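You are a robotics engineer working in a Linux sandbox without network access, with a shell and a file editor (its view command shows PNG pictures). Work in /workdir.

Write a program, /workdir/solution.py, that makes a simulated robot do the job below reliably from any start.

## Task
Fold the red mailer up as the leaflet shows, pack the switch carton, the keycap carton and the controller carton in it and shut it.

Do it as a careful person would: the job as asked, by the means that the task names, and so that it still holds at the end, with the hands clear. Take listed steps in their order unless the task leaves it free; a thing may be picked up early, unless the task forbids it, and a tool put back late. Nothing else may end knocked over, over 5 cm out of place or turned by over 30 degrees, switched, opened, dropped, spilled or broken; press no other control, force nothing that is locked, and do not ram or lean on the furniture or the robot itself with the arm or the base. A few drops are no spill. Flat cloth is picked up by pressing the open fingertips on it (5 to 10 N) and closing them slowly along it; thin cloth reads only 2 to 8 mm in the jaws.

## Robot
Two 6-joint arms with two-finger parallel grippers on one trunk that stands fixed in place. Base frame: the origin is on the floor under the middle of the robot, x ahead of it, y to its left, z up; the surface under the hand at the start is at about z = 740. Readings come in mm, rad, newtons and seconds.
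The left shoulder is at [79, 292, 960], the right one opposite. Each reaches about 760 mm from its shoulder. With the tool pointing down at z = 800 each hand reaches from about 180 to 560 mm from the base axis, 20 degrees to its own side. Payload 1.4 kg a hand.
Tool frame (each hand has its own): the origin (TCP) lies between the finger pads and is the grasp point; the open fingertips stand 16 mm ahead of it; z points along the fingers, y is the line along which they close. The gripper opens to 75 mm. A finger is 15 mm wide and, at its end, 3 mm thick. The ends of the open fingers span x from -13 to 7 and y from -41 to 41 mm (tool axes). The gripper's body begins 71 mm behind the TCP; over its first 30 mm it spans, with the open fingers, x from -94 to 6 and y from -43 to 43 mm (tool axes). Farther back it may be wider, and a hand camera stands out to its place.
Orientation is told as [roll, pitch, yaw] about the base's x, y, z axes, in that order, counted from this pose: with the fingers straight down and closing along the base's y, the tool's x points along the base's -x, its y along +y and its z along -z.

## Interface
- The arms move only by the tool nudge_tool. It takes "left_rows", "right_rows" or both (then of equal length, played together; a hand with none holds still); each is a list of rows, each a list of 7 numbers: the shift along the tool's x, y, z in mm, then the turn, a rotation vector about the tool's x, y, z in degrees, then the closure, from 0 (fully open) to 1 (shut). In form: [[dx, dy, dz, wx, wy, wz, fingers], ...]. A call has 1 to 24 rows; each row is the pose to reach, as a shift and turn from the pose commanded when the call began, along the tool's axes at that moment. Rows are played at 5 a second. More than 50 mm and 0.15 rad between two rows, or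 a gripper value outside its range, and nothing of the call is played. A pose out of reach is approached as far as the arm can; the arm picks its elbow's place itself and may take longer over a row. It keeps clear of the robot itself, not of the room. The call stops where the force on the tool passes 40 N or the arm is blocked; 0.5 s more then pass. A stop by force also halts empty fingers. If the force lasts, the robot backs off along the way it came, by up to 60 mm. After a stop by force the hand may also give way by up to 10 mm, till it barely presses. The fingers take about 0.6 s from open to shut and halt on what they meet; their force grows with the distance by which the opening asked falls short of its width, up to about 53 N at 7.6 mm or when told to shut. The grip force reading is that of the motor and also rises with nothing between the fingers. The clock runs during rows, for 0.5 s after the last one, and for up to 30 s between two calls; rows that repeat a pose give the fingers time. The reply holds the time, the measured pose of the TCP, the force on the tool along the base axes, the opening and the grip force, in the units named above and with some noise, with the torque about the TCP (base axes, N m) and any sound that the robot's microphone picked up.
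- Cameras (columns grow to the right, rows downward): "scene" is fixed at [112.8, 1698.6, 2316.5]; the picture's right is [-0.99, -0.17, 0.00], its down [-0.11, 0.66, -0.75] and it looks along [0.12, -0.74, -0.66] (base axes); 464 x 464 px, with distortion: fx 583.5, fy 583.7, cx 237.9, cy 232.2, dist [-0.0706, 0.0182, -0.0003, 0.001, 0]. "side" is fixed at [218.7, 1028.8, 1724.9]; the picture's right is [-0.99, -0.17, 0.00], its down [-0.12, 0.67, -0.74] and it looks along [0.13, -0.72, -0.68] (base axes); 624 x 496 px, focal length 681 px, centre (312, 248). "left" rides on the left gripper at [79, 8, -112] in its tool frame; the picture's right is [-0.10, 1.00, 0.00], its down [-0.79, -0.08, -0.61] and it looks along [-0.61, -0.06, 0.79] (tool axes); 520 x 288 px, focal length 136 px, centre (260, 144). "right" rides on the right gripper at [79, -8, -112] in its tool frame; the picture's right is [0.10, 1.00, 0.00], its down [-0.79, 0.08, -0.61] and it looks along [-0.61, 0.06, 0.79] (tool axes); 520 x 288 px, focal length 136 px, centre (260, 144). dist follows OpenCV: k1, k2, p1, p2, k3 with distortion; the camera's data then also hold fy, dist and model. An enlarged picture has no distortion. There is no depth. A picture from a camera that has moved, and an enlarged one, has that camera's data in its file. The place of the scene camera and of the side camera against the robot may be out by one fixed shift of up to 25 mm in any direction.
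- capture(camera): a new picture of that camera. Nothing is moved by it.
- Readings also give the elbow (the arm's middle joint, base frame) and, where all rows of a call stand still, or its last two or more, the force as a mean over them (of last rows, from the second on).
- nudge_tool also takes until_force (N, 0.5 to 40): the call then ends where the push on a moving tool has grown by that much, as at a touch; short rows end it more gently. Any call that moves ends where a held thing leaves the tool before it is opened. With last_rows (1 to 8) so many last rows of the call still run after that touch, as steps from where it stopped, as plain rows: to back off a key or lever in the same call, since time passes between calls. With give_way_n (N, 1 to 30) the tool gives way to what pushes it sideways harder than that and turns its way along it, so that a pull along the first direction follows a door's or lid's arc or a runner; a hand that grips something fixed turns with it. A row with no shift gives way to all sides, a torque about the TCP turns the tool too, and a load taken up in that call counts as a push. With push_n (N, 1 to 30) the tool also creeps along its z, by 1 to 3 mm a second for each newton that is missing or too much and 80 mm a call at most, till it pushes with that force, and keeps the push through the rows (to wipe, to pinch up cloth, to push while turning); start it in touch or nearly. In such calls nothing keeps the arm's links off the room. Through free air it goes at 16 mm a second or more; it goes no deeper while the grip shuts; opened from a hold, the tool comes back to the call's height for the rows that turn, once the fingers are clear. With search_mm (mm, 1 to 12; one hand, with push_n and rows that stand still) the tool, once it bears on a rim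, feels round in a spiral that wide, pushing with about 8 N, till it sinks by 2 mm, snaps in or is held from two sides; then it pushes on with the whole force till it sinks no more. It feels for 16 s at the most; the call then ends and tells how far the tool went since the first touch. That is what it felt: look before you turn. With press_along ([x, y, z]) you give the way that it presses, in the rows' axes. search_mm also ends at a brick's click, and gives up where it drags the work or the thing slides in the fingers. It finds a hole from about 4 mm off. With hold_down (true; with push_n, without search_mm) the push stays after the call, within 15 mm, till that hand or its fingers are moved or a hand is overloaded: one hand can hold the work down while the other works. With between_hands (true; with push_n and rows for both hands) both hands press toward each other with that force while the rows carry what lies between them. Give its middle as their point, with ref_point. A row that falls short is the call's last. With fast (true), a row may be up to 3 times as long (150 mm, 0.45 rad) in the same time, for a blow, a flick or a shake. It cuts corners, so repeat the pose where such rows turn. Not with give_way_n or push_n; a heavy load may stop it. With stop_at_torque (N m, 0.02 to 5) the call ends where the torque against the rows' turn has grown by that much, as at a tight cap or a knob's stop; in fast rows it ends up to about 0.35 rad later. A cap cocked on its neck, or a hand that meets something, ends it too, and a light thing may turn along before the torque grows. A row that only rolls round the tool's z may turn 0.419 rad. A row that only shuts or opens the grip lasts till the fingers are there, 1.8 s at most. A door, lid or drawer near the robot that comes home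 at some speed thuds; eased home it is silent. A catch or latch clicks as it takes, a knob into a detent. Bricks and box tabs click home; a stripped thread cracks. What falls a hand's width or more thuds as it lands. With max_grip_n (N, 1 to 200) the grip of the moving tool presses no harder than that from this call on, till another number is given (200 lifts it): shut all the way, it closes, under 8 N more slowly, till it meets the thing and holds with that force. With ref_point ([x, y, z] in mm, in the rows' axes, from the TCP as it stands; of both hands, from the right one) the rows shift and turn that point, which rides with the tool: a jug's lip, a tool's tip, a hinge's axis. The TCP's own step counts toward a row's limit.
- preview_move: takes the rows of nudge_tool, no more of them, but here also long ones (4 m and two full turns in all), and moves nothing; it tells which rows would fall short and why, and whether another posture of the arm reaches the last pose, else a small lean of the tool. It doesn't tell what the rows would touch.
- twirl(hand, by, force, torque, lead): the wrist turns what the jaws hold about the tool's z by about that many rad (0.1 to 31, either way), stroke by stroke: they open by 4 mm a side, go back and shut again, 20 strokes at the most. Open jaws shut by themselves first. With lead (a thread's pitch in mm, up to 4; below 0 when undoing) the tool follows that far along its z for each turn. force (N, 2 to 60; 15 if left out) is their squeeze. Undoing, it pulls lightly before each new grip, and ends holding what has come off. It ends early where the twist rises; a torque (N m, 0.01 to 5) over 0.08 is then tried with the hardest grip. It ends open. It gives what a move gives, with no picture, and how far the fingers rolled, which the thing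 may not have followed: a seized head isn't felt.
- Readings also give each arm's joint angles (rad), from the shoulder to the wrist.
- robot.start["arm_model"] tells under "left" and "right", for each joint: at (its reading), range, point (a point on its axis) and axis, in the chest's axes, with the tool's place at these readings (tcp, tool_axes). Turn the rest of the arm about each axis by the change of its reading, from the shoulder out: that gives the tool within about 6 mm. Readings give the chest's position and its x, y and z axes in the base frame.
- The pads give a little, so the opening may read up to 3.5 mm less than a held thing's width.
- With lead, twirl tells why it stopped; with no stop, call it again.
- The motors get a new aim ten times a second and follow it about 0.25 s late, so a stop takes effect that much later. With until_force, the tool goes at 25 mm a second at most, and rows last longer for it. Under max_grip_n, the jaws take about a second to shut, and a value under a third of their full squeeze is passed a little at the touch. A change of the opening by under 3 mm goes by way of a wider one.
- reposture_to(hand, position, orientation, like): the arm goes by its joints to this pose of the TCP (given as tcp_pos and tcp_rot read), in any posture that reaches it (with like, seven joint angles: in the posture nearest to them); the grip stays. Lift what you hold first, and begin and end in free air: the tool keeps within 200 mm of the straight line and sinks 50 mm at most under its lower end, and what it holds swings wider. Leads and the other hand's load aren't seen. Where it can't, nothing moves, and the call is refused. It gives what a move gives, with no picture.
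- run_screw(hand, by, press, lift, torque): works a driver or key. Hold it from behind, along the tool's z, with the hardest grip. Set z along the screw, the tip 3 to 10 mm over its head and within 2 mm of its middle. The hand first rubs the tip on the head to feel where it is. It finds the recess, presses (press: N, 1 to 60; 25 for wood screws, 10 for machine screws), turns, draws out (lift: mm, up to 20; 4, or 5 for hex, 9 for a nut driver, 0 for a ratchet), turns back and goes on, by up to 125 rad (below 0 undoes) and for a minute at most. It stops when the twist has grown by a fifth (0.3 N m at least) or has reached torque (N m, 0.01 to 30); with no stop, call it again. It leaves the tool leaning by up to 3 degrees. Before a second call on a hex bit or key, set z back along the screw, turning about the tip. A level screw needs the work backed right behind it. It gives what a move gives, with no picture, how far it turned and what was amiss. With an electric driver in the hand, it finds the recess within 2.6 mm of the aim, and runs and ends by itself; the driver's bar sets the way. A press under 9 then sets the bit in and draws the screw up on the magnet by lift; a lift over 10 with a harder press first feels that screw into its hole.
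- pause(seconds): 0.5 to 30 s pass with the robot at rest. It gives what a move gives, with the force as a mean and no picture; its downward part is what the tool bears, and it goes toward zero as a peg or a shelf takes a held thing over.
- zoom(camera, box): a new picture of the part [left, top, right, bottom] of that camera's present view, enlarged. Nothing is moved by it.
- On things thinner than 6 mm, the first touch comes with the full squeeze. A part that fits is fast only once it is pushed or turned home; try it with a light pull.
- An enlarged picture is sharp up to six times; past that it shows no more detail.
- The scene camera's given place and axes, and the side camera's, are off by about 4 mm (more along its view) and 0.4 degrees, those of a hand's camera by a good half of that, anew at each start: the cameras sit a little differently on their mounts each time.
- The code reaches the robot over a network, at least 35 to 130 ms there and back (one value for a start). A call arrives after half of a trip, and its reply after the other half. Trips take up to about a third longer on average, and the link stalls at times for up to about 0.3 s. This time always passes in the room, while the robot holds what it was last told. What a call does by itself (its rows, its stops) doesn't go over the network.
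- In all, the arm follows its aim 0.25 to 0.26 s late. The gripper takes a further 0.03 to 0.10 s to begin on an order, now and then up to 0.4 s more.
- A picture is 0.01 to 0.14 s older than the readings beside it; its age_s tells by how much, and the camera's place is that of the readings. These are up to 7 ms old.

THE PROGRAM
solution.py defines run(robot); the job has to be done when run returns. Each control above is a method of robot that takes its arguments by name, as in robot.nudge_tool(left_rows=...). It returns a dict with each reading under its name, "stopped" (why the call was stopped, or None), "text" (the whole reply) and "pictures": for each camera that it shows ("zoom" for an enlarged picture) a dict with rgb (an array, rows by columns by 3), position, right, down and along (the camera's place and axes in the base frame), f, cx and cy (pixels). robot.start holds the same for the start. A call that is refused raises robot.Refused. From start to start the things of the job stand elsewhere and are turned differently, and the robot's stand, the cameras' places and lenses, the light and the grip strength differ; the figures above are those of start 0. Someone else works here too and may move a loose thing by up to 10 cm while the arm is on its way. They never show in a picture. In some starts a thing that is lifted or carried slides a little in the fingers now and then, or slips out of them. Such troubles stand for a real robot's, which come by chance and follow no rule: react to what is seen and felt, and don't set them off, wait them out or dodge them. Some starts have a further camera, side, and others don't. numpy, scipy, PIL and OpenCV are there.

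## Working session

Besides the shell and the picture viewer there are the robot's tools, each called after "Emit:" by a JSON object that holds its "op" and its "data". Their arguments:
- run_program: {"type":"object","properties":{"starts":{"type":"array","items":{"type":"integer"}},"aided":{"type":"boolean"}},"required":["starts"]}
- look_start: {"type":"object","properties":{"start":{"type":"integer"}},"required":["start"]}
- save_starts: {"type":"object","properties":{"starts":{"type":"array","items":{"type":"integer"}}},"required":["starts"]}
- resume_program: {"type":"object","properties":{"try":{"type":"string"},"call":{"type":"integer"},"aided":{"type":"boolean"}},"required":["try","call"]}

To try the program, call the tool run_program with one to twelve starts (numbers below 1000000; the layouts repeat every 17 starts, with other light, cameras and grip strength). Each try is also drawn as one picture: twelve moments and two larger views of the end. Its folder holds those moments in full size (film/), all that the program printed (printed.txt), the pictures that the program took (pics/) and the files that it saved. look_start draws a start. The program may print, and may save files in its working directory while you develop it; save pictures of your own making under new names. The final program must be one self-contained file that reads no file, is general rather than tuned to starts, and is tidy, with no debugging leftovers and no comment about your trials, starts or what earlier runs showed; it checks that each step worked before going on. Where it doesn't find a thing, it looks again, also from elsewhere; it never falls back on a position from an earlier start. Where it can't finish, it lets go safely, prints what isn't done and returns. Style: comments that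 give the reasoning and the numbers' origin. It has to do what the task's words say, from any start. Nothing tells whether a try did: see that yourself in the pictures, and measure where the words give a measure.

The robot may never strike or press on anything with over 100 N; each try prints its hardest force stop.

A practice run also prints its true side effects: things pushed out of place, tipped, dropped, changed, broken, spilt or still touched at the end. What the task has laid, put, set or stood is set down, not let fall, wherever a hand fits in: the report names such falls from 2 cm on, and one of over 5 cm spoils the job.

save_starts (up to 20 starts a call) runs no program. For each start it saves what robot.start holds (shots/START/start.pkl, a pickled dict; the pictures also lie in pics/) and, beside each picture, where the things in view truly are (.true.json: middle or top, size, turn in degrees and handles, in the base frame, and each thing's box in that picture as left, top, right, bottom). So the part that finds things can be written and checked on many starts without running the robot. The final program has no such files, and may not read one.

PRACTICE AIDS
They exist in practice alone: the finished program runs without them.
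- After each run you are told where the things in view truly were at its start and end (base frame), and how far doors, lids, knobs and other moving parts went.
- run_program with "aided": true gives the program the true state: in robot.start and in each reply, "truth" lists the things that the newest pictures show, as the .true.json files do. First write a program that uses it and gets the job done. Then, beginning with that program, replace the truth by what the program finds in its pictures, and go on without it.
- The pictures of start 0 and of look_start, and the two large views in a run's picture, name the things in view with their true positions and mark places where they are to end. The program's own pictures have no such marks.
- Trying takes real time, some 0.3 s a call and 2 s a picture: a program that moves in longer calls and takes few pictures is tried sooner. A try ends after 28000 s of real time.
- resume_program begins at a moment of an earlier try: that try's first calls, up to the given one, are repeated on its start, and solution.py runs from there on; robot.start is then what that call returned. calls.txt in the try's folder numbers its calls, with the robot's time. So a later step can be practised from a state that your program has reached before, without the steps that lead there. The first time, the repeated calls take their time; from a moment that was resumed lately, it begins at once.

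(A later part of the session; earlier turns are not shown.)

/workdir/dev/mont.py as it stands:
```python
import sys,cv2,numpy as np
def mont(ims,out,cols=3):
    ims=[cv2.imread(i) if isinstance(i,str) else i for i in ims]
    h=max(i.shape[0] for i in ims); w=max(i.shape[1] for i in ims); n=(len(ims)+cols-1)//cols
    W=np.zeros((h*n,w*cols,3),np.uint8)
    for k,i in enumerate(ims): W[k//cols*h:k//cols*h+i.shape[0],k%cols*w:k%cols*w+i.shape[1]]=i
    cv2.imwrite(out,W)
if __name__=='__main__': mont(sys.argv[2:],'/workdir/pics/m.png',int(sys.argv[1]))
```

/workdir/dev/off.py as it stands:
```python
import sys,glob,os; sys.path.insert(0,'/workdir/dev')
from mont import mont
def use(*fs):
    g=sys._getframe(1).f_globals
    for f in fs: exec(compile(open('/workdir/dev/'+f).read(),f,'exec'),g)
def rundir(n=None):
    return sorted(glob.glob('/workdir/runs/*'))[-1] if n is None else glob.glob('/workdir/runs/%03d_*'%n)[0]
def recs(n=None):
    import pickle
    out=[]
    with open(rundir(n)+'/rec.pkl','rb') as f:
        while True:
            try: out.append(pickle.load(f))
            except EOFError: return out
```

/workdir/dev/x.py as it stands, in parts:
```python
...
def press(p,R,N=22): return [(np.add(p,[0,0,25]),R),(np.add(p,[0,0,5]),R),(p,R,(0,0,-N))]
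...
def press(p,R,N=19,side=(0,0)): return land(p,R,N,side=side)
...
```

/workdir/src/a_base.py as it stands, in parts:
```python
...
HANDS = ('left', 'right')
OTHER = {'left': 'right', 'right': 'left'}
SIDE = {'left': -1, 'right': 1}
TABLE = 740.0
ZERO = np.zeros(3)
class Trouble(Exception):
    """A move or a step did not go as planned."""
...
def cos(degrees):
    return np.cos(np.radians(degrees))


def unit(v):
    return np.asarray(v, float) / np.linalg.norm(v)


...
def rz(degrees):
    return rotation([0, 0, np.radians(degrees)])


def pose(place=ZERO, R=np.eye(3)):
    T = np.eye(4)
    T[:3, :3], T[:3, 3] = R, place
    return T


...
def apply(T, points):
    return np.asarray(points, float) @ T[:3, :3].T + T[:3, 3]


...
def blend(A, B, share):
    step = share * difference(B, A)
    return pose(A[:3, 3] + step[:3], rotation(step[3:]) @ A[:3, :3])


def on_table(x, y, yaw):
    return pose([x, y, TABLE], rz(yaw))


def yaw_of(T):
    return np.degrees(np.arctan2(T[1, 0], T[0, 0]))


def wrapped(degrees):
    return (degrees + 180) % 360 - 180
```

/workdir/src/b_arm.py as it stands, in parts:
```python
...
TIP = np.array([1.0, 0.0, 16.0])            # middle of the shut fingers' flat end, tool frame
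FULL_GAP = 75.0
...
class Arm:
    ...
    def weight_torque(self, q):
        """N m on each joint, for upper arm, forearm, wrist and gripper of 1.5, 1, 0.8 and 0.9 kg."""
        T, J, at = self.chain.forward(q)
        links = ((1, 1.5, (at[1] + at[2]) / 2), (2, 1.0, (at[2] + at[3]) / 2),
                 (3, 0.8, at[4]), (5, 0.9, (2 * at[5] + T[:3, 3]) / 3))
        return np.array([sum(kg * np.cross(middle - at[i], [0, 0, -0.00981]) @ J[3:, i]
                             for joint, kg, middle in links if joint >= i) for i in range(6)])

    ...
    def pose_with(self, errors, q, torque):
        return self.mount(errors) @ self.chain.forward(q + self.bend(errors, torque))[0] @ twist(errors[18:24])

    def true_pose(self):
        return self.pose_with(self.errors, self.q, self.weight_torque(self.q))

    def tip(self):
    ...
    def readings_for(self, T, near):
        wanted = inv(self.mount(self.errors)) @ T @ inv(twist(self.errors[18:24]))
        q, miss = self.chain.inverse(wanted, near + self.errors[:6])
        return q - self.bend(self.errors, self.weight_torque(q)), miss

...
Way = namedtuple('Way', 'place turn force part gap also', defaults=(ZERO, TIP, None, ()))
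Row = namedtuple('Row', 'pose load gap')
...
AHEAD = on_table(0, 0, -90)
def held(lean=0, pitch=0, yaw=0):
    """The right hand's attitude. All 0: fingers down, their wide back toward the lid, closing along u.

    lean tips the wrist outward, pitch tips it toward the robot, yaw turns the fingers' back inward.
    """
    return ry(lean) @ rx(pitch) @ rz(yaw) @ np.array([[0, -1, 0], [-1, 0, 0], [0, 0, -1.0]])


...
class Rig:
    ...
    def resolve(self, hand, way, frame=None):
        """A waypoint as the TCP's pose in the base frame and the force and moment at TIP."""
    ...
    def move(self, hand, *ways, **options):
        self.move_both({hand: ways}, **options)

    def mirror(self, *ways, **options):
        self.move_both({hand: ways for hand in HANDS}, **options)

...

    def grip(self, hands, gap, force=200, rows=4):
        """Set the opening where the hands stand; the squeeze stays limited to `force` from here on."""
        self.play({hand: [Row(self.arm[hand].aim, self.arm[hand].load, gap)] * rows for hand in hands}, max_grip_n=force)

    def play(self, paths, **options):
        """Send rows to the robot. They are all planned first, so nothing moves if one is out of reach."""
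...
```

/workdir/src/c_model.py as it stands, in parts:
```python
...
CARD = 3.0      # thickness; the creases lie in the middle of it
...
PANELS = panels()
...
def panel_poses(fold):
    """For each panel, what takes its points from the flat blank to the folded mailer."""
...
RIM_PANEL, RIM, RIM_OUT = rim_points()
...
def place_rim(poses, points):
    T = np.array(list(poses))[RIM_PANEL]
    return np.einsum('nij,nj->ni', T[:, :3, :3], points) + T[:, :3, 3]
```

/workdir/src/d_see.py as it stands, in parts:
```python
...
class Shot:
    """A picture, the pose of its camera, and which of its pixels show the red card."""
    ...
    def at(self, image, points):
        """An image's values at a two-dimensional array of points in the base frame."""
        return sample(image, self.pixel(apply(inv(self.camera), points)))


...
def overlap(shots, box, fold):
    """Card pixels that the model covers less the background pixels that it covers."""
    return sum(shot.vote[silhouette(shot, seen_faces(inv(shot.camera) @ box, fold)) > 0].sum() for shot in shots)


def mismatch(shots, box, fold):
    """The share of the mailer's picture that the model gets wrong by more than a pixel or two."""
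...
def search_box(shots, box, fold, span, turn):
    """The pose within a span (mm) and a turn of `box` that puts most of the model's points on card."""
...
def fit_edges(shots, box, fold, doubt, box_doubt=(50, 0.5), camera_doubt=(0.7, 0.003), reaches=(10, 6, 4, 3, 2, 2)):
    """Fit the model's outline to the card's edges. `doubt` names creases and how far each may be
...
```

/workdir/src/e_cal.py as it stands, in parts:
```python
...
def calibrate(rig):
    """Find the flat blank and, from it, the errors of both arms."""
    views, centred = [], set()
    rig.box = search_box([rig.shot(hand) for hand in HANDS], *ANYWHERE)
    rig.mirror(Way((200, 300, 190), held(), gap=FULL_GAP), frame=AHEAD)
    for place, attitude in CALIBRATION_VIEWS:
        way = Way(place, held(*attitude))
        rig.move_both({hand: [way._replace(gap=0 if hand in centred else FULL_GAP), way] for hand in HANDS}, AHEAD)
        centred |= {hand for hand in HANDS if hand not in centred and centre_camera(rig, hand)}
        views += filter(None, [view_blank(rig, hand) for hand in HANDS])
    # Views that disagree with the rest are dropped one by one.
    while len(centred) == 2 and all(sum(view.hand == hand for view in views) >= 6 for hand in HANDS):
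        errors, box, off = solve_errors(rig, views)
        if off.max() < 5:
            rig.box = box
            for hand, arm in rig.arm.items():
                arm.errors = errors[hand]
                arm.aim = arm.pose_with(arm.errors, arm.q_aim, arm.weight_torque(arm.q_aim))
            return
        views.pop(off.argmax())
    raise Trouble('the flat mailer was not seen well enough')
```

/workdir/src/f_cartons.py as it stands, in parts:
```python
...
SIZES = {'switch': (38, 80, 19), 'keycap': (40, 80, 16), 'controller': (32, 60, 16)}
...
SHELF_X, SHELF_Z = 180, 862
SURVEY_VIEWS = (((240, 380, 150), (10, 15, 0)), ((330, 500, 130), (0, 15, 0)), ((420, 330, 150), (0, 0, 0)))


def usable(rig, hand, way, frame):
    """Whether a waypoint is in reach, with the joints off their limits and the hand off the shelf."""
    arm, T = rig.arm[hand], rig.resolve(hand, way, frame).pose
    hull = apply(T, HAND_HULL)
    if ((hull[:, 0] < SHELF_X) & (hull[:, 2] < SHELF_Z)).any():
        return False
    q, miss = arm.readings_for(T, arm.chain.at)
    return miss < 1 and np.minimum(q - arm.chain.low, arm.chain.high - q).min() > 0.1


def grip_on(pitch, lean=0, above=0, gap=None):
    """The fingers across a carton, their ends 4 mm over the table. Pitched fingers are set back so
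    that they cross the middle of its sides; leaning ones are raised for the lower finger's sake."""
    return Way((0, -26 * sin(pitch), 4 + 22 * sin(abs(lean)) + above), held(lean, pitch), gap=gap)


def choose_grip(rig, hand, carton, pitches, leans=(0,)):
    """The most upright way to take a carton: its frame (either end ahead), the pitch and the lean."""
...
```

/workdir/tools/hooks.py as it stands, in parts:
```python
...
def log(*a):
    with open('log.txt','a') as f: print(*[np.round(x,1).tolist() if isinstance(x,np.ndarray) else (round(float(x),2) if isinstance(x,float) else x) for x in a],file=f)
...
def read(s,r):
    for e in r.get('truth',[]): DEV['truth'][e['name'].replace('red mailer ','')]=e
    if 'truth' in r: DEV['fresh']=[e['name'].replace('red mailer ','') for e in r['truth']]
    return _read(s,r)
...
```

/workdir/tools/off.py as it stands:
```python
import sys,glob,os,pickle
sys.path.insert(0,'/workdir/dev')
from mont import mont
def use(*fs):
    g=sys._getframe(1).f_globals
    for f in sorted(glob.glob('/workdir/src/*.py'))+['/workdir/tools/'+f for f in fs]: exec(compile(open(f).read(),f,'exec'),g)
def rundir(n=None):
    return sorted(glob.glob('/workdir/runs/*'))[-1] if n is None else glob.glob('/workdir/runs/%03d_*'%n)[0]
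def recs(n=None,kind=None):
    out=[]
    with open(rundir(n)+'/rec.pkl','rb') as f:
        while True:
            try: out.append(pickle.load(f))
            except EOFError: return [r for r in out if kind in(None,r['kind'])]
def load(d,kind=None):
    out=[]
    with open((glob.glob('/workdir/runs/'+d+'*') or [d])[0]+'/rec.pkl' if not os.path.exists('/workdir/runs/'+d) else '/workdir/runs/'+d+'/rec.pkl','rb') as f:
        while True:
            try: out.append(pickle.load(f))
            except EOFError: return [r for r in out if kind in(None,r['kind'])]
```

```bash
cd /workdir; python3 - <<'EOF'
s=open('src/b_arm.py').read()
s=s.replace("""    def true_pose(self):
        return self.pose_with(self.errors, self.q, self.weight_torque(self.q))
""","""    def true_pose(self, q=None):
        q = self.q if q is None else q
        return self.pose_with(self.errors, q, self.weight_torque(q))
""")
s=s.replace("""    def grip(self, hands""","""    def swing(self, hand, way, frame=None):
        \"\"\"Go through free air by the joints; near the end of the reach a straight line may leave it.\"\"\"
        arm, goal = self.arm[hand], self.resolve(hand, way, frame)
        turns = arm.readings_for(goal.pose, arm.chain.at)[0] - arm.q_aim
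        shares = np.linspace(0, 1, 2 + int(np.abs(turns).max() / 0.1))[1:-1]
        self.move(hand, *[goal._replace(pose=arm.true_pose(arm.q_aim + s * turns)) for s in shares], goal, goal)

    def grip(self, hands""")
open('src/b_arm.py','w').write(s)
s=open('src/e_cal.py').read()
s=s.replace("arm.aim = arm.pose_with(arm.errors, arm.q_aim, arm.weight_torque(arm.q_aim))","arm.aim = arm.true_pose(arm.q_aim)")
open('src/e_cal.py','w').write(s)
EOF
git mv 2>/dev/null; mv src/f_cartons.py src/g_cartons.py
cat > src/f_look.py <<'EOF'
# ------------------------------------------------------------------------- looking and common moves

# From the first of these places, beside the mailer, the fingers hide nothing of it.
LOOKOUTS = (Way((240, -20, 150), held(10, 15), gap=0), Way((200, -60, 130), held(20, 5, 35), gap=0))
FINGER_END = np.array([[x, y, 16.0] for x in (-4, 6) for y in (-2.2, 2.2)])


def lookout_frame(rig):
    return on_table(np.clip(rig.box[0, 3], 310, 450), np.clip(rig.box[1, 3], -50, 50), -90)


def scan_creases(shots, box, fold, ranges):
    """Try each of the named creases through its range and keep the angle that covers the card best."""
    fold = dict(fold)
    for name, (low, high) in 2 * list(ranges.items()):
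        angles = [fold.get(name, 0), *np.arange(low, high + 1, 8.0)]
        scores = np.array([overlap(shots, box, {**fold, name: angle}) for angle in angles])
        if scores.max() > scores[0] + 30:
            fold[name] = angles[scores.argmax()]
    return fold


def fit_mailer(shots, box, fold, ranges):
    """The mailer's pose and angles near the expected ones, or else within 12 cm; and their mismatch."""
    best = np.inf, box, fold
    for span, turn in ((24, 6), (120, 32)):
        place = search_box(shots, box, fold, span, turn)
        angles = scan_creases(shots, place, fold, ranges)
        place = search_box(shots, place, angles, 9, 3)
        doubt = {name: 8 if name in ranges else 2.5 for name in PANELS if name in ranges or fold.get(name, 0) > 3}
        fit = fit_edges(shots, place, angles, doubt)
        wrong = mismatch(shots, fit.box, fit.fold)
        if wrong < best[0]:
            best = wrong, fit.box, fit.fold
        if wrong < 0.02:
            break
    return best


def look(rig, ranges):
    """Stand back and bring the model up to date; `ranges` bounds the creases that may have changed."""
    for way in LOOKOUTS:
        rig.mirror(way, way, frame=lookout_frame(rig))
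        wrong, box, fold = fit_mailer([rig.shot(hand) for hand in HANDS], rig.box, rig.fold, ranges)
        if wrong < 0.05:
            rig.box, rig.fold = box, fold
            return
    raise Trouble('the mailer does not look as expected')


def withdraw(rig):
    """After a mishap: let go, back out along the fingers and go to the lookouts."""
    for hand in HANDS:
        gap = rig.width(hand) + 14 if rig.width(hand) > 1.5 else 0
        here = Row(rig.arm[hand].true_pose(), np.zeros(6), min(gap, FULL_GAP))
        for rows in ([here] * 4, [here._replace(pose=here.pose @ pose([0, 0, -70]))]):
            try:
                rig.move(hand, *rows, max_grip_n=200)
            except Trouble:
                pass        # the swing below starts from wherever the hand has got to
    for hand in HANDS:
        rig.swing(hand, LOOKOUTS[0], lookout_frame(rig))


def own_side(rig, hand):
    """The crease angles with this hand's side named as the right one, as the waypoints have it."""
    return {name.replace(hand, 'right'): rig.fold.get(name, 0) for name in PANELS if OTHER[hand] not in name}


def on_panel(fold, name, point):
    return apply(panel_poses(fold)[name], point)


def sole(turn):
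    """The lowest corner of the shut fingers."""
    return FINGER_END[(FINGER_END @ turn[2]).argmin()]


def land(place, turn, force, top=25):
    """Set the fingers down gently and press."""
    return ([Way(np.add(place, (0, 0, z)), turn, part=sole(turn), gap=0) for z in (top, 13, 7, 3.5)]
            + [Way(place, turn, (0, 0, -newtons), sole(turn)) for newtons in (min(force, 2), force)])


def pin(place, turn, force):
    """Come in from the side, over the walls, and hold the card down on the table."""
    return [Way(np.add(place, shift), turn, gap=0) for shift in ((25, -10, 105), (8, -4, 45))] + land(place, turn, force)


def unpin(place, turn):
    return [Way(place, turn, (0, 0, -2), sole(turn))] + [Way(np.add(place, shift), turn)
                                                        for shift in ((0, 0, 8), (8, -4, 45), (25, -10, 105))]


def drag(rig, goal):
    """Slide the mailer toward a pose, by 40 degrees at most, under two fingertips.

    Rubber holds on card better (0.75) than card on the table (0.5), so 3 N on each are enough.
    """
    start = rig.box
    goal = blend(start, goal, 1 / max(1, np.ceil(abs(wrapped(yaw_of(goal) - yaw_of(start))) / 40)))
    if rig.fold.get('back', 0) > 20:
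        # The raised back is in the fingers' way, so they take the side flaps.
        grips, touch, turn = np.eye(4), (175, -15, CARD), held(15, 15)
    else:
        # 95 mm from its middle the blank is whole all round; midway the hands stand side by side.
        grips, touch, turn = pose(R=rz(-90 - yaw_of(blend(start, goal, 0.5)))), (95, 0, CARD), held(18)
    rig.mirror(Way(np.add(touch, (20, 0, 60)), turn), *land(touch, turn, 3), frame=start @ grips)
    paths = {}
    for hand in HANDS:
        poses = [rig.resolve(hand, Way(touch, turn, part=sole(turn)), blend(start, goal, s) @ grips).pose
                 for s in np.linspace(0, 1, 13)]
        pulls = [1.65 * unit(apply(B, TIP) - apply(A, TIP) + 1e-6) for A, B in zip(poses, poses[1:])]
        paths[hand] = [Row(T, np.r_[pull[:2], -3, ZERO], 0) for T, pull in zip(poses[1:], pulls)]
        paths[hand] += paths[hand][-1:]
    rig.box = goal
    rig.play(paths)
    rig.mirror(Way(touch, turn), Way(np.add(touch, (0, 0, 30)), turn), frame=goal @ grips)


EOF
python3 - <<'EOF'
s=open('/workdir/src/g_cartons.py').read()
s=s.replace("""SURVEY_VIEWS = (((240, 380, 150), (10, 15, 0)), ((330, 500, 130), (0, 15, 0)), ((420, 330, 150), (0, 0, 0)))
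""","""SURVEY_VIEWS = (Way((380, 270, 150), held(), gap=0), Way((330, 480, 130), held(0, 15), gap=0))
# Beside the work and clear of the hands, in easy reach for packing: (x, distance from the middle).
PARKING = list(product((480, 370, 425), (375, 425)))


def carton_pixels(shot, name, table):
    \"\"\"Which pixels have a carton's colour, and which tell anything at all (black ones don't).

    Blue against red, as a logarithm and counted from the table's own, is -1.3 for the yellow
    carton, 1.2 for the blue one and 0.2 for the white one.\"\"\"
    R, G, B = (np.log(cv2.GaussianBlur(shot.rgb, (0, 0), 0.7) + 3) - table).transpose(2, 0, 1)
    own = {'switch': (B - R < -0.45) & (G - R > -0.4), 'keycap': B - R > 0.55,
           'controller': (B - R > 0.09) & (B - R < 0.5)}[name]
    known = np.maximum(R, B) > -0.85
    return own & known, known


def find_carton(shots, name, middle=(420, 0), reach=(300, 520), mm=2.5):
    \"\"\"A carton's pose from its patch in a top view, or None. The view is laid at half its height:
    a slanted look then widens the patch alike to both sides.\"\"\"
    width, length, height = SIZES[name]
    x, y = np.meshgrid(*[centre + np.arange(-half, half, mm) for centre, half in zip(middle, reach)])
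    points, votes = np.dstack([x, y, np.full_like(x, TABLE + height / 2)]), 0
    for shot in shots:
        bare = (shot.at(shot.background, points) > 0.9) & (x > 280) & (x < max(560, middle[0] + 60))
        if bare.sum() > 100:
            table = np.log(np.median(shot.at(shot.rgb, points)[bare], 0) + 3)
            own, known = carton_pixels(shot, name, table)
            near = np.linalg.norm(points - shot.camera[:3, 3], axis=2) / 300
            votes = votes + shot.at(2.0 * own - known, points) / near ** 4
    patches = cv2.morphologyEx(np.atleast_2d(votes > 0).astype('u1'), cv2.MORPH_CLOSE, np.ones((int(8 / mm) | 1,) * 2, 'u1'))
    patches = cv2.morphologyEx(patches, cv2.MORPH_OPEN, np.ones((int(5 / mm) | 1,) * 2, 'u1'))
    best, found = 0.75, None
    for outline in cv2.findContours(patches, cv2.RETR_EXTERNAL, cv2.CHAIN_APPROX_NONE)[0]:
        centre, sides, angle = cv2.minAreaRect(outline)
        if min(sides) > 2:
            size = (np.sort(sides) + 1) * mm
            unlike = np.abs(np.log(size / (width, length))).sum() + 1 - cv2.contourArea(outline) / np.prod(sides)
            if unlike < best:
                best, found = unlike, on_table(x[0, 0] + mm * centre[0], y[0, 0] + mm * centre[1], angle + 90 * (sides[0] > sides[1]))
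    return found


def survey(rig, names):
    \"\"\"Look over the table, from more and more places, till these cartons are found.\"\"\"
    shots = []
    for way, frame in ((LOOKOUTS[0], lookout_frame(rig)), *product(SURVEY_VIEWS, [AHEAD])):
        rig.mirror(way, way, frame=frame)
        shots += [rig.shot(hand) for hand in HANDS]
        found = {name: find_carton(shots, name) for name in names}
        if all(carton is not None for carton in found.values()):
            rig.cartons.update(found)
            return
    raise Trouble('a carton is not to be seen')
""")
s=s.replace("""    return miss < 1 and np.minimum(q - arm.chain.low, arm.chain.high - q).min() > 0.1
""","""    return miss < 1 and np.minimum(q - arm.chain.low, arm.chain.high - q).min() > 0.1 and q[2] > 0.35
""").replace("with the joints off their limits and the hand off the shelf","with the elbow bent, the joints off their limits and the hand off the shelf")
s+='''def hand_for(place):
    return 'left' if place[1, 3] > 0 else 'right'


def pick(rig, name, pitches, leans=(0,)):
    """Take a carton, with a close look just before. Tells the hand, the carton's frame and the grip."""
    width = SIZES[name][0]
    for _ in range(5):
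        if name not in rig.cartons:
            survey(rig, [name])
        hand = hand_for(rig.cartons[name])
        choice = choose_grip(rig, hand, rig.cartons[name], pitches, leans)
        if choice is None:
            raise Trouble(f'the {name} carton lies out of reach')
        frame, pitch, lean = choice
        rig.swing(hand, grip_on(pitch, lean, 60, FULL_GAP), frame)
        seen = find_carton([rig.shot(hand, [160, 10, 360, 170])], name, frame[:2, 3], (90, 90), 1)
        del rig.cartons[name]
        if seen is None:
            continue
        rig.cartons[name] = seen
        seen = seen @ pose(R=rz(180 * (seen[:3, 0] @ frame[:3, 0] < 0)))
        if np.linalg.norm((seen - frame)[:2, 3]) > 25 or abs(wrapped(yaw_of(seen) - yaw_of(frame))) > 15:
            continue
        rig.move(hand, *[grip_on(pitch, lean, above, width + 24) for above in (28, 12, 0, 0)], frame=seen)
        rig.grip([hand], 0, 20)
        if 12 < rig.width(hand) < width + 6:
            return hand, seen, pitch, lean
        rig.grip([hand], FULL_GAP)
        rig.move(hand, grip_on(pitch, lean, 60), frame=seen)
    raise Trouble(f'the {name} carton could not be picked up')


def footprint(name, carton):
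    width, length, _ = SIZES[name]
    return apply(carton, [(u * width, v * length, 0) for u, v in product((-0.5, 0, 0.5), np.linspace(-0.5, 0.5, 5))])


def parked(rig, name):
    carton = rig.cartons[name]
    return 355 < carton[0, 3] < 500 and 360 < abs(carton[1, 3]) < 440 and abs(carton[0, 1]) > cos(20)


def park(rig, name):
    """Move a carton out of the way of the folding, to the first place that leaves room for the fingers."""
    hand, frame, pitch, lean = pick(rig, name, (0, 12, 25, 37, 46), (0, 7, -7, 13, -13))
    others = np.vstack([apply(rig.box, place_rim(panel_poses(rig.fold).values(), RIM))]
                       + [footprint(other, carton) for other, carton in rig.cartons.items() if other != name])

    def room(spot):
        gaps = np.linalg.norm(footprint(name, spot)[:, None, :2] - others[:, :2], axis=2)
        return min(gaps.min(), 25) if usable(rig, hand, grip_on(pitch, 0, 60), spot) else -1

    spot = max((on_table(x, -SIDE[hand] * y, -90) for x, y in PARKING), key=room)
    # 26 mm clear the other cartons, and from there a slip is harmless.
    rig.move(hand, grip_on(pitch, lean, 26), frame=frame)
    rig.move(hand, *[grip_on(pitch, 0, above) for above in (26, 8, 1, 0)], frame=spot)
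    rig.cartons[name] = spot
    if rig.width(hand) < 12:
        raise Trouble(f'the {name} carton slipped out')
    rig.grip([hand], rig.width(hand) + 16)
    rig.move(hand, grip_on(pitch, 0, 30), grip_on(pitch, 0, 60), frame=spot)


'''
open('/workdir/src/g_cartons.py','w').write(s)
EOF
cat > tools/t10.py <<'EOF'
from off import *
use('hooks.py')
def err(c,e): return None if c is None else (*(c[:2,3]-e['centre'][:2]).round().astype(int).tolist(),round((yaw_of(c)+90-e['yaw']+90)%180-90))
for d in sys.argv[1:]:
    rs=load(d,'shot'); sv=[Shot(r['pic'],r['camera']) for r in rs if r['tag']=='survey']; t=rs[-1]['truth']
    for k in SIZES:
        e=t[k+' carton']; cl=[Shot(r['pic'],r['camera']) for r in rs if r['tag']=='close '+k]
        print(d,k,[err(find_carton(sv[:n],k),e) for n in(2,4,6)],[err(find_carton([s],k,e['centre'][:2],(90,90),1),e) for s in cl])
EOF
cd tools; time python3 t10.py 072_start{2,4,14,15}
```

```text
072_start2 switch [(-4, 13, 0), (-4, 14, 0), (-4, 14, 0)] [(-2, 11, 1), (-1, 11, 1)]
072_start2 keycap [None, (7, 18, 11), (7, 17, 7)] [(-40, 19, 1), (-34, 16, 1)]
072_start2 controller [(13, 9, 3), (11, 11, 1), (11, 11, 3)] []
072_start4 switch [(-1, 4, 1), (-4, 4, 1), (-4, 4, 0)] [(-3, 4, 0), (-3, 5, 1)]
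072_start4 keycap [(3, 4, 0), (3, 5, 1), (3, 5, 1)] [(4, 5, 1), (4, 5, 1)]
072_start4 controller [None, None, (8, 2, 4)] [(1, 5, 1), (1, 6, 1)]
072_start14 switch [(0, 1, 1), (0, 0, 0), (0, -1, 0)] [(1, -4, -1), (0, -4, -1)]
072_start14 keycap [(4, -2, 1), (-1, -2, 1), (-1, -2, 1)] [(-1, 0, 0), (-1, 0, 0)]
072_start14 controller [(-2, -4, 0), (-2, -4, 0), (-2, -3, -2)] [(-4, 2, 1), (-3, 2, 0)]
072_start15 switch [None, (-2, 3, 5), (-2, 2, 4)] [(-1, -9, 0), (-6, -7, 0)]
072_start15 keycap [(-4, 1, 0), (-4, 2, 2), (-4, 1, 1)] [(-8, 4, 0), (-8, 4, 0)]
072_start15 controller [None, (0, 3, 2), (1, 3, 1)] [(0, 4, 1), (0, 4, 0)]
real	0m7.646s
user	0m7.123s
sys	0m1.071s
```

```bash
cd /workdir/tools; cat > t11.py <<'EOF'
from off import *
use('hooks.py')
np.set_printoptions(precision=2,suppress=True,linewidth=150)
rs=load('072_start2')
for r in rs[-7:]:
    if r['kind']=='move': print('move',r['call'],r['r']['t'],r['r']['right_tcp_pos'],r['r']['right_tcp_rot'],r['r']['right_joint angles'],r['r']['right_force'])
    else: print('shot',r['call'],r['hand'],r['camera'][:3,3],r['camera'][:3,2],r['pic']['position'],r['pic']['along'],r['q'],r['pic']['age_s'],r['truth']['keycap carton']['centre'],'keycap carton' in r['fresh'])
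EOF
python3 t11.py; python3 ../dev/mont.py 2 $(ls ../runs/072_start2/pics/*.png | tail -2)
```

```text
move 39 37.0 [319.1, -421.5, 908.1] [0.004, 0.077, -0.061] [-0.379, 0.314, 0.0, 1.765, 1.138, 1.592, -0.316] [2.0, -1.0, 0.7]
shot 40 left [470.8  310.29 913.07] [ 0.75 -0.18 -0.64] [475.7 298.3 910. ] [ 0.76 -0.21 -0.61] [ 0.05  1.06  0.84  0.99  1.52 -0.12] 0.025 [680.0, -217.0, 748.0] True
shot 41 left [470.8  310.29 913.07] [ 0.75 -0.18 -0.64] [475.7 298.3 910. ] [ 0.76 -0.21 -0.61] [ 0.05  1.06  0.84  0.99  1.52 -0.12] 0.052 [680.0, -217.0, 748.0] True
move 42 38.9 [319.0, -421.5, 908.1] [0.004, 0.077, -0.061] [-0.379, 0.314, 0.0, 1.765, 1.138, 1.592, -0.316] [1.3, -0.4, -0.6]
move 43 42.4 [651.7, -225.2, 803.2] [-0.052, -0.584, -0.53] [0.197, 1.342, 0.0, 0.414, 0.96, 1.99, 0.653] [-0.8, 0.0, -0.1]
shot 44 right [ 544.93 -155.93  856.56] [ 0.87 -0.41 -0.28] [ 538.9 -161.9  851.2] [ 0.82 -0.46 -0.33] [0.2  1.34 0.41 0.96 1.99 0.65] 0.051 [680.0, -217.0, 748.0] True
shot 45 right [ 544.93 -155.93  856.56] [ 0.87 -0.41 -0.28] [ 538.6 -162.1  849.6] [ 0.82 -0.46 -0.33] [0.2  1.34 0.41 0.96 1.99 0.65] 0.045 [680.0, -217.0, 748.0] True
```

View /workdir/pics/m.png

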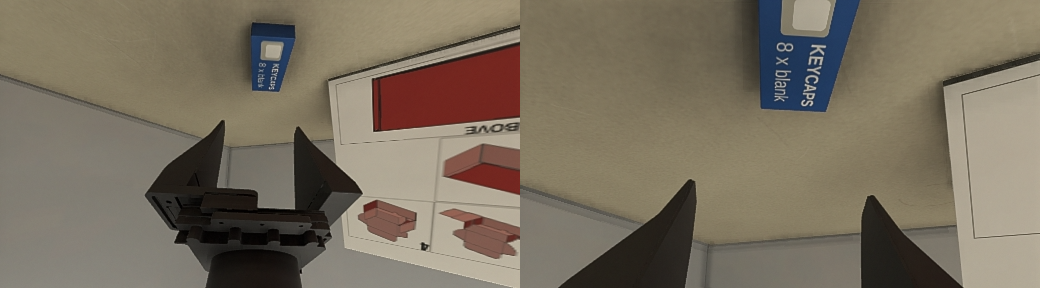

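```bash
cd /workdir; cat runs/072_start2/pics/044_right.json; tail -4 runs/072_start2/calls.txt; python3 - <<'EOF'
import sys; sys.path.insert(0,'/workdir/tools')
from off import *
r=load('072_start2','shot')[-2]; print(r['truth']['keycap carton'])
import cv2
im=cv2.imread('/workdir/runs/072_start2/pics/044_right.png')[0:110,210:340]; im=cv2.resize(im,None,fx=5,fy=5,interpolation=cv2.INTER_CUBIC)
f=sorted(glob.glob('/workdir/runs/072_start2/film/*'))[-1]; print(f)
mont([im,f],'/workdir/pics/m.png',2)
EOF
```

```text
42 38.9 s nudge_tool
43 42.4 s nudge_tool
44 42.4 s capture
45 42.5 s zoom
{'name': 'keycap carton', 'centre': [680.0, -217.0, 748.0], 'size': [80.0, 40.0, 16.0], 'yaw': -28.0, 'tilt': 0, 'foot_top_z': [740.0, 756.0]}cat: runs/072_start2/pics/044_right.json: No such file or directory
[ WARN:0@0.037] global loadsave.cpp:275 findDecoder imread_('/workdir/runs/072_start2/pics/044_right.png'): can't open/read file: check file path/integrity
Traceback (most recent call last):
  File "<stdin>", line 5, in <module>
TypeError: 'NoneType' object is not subscriptable
```

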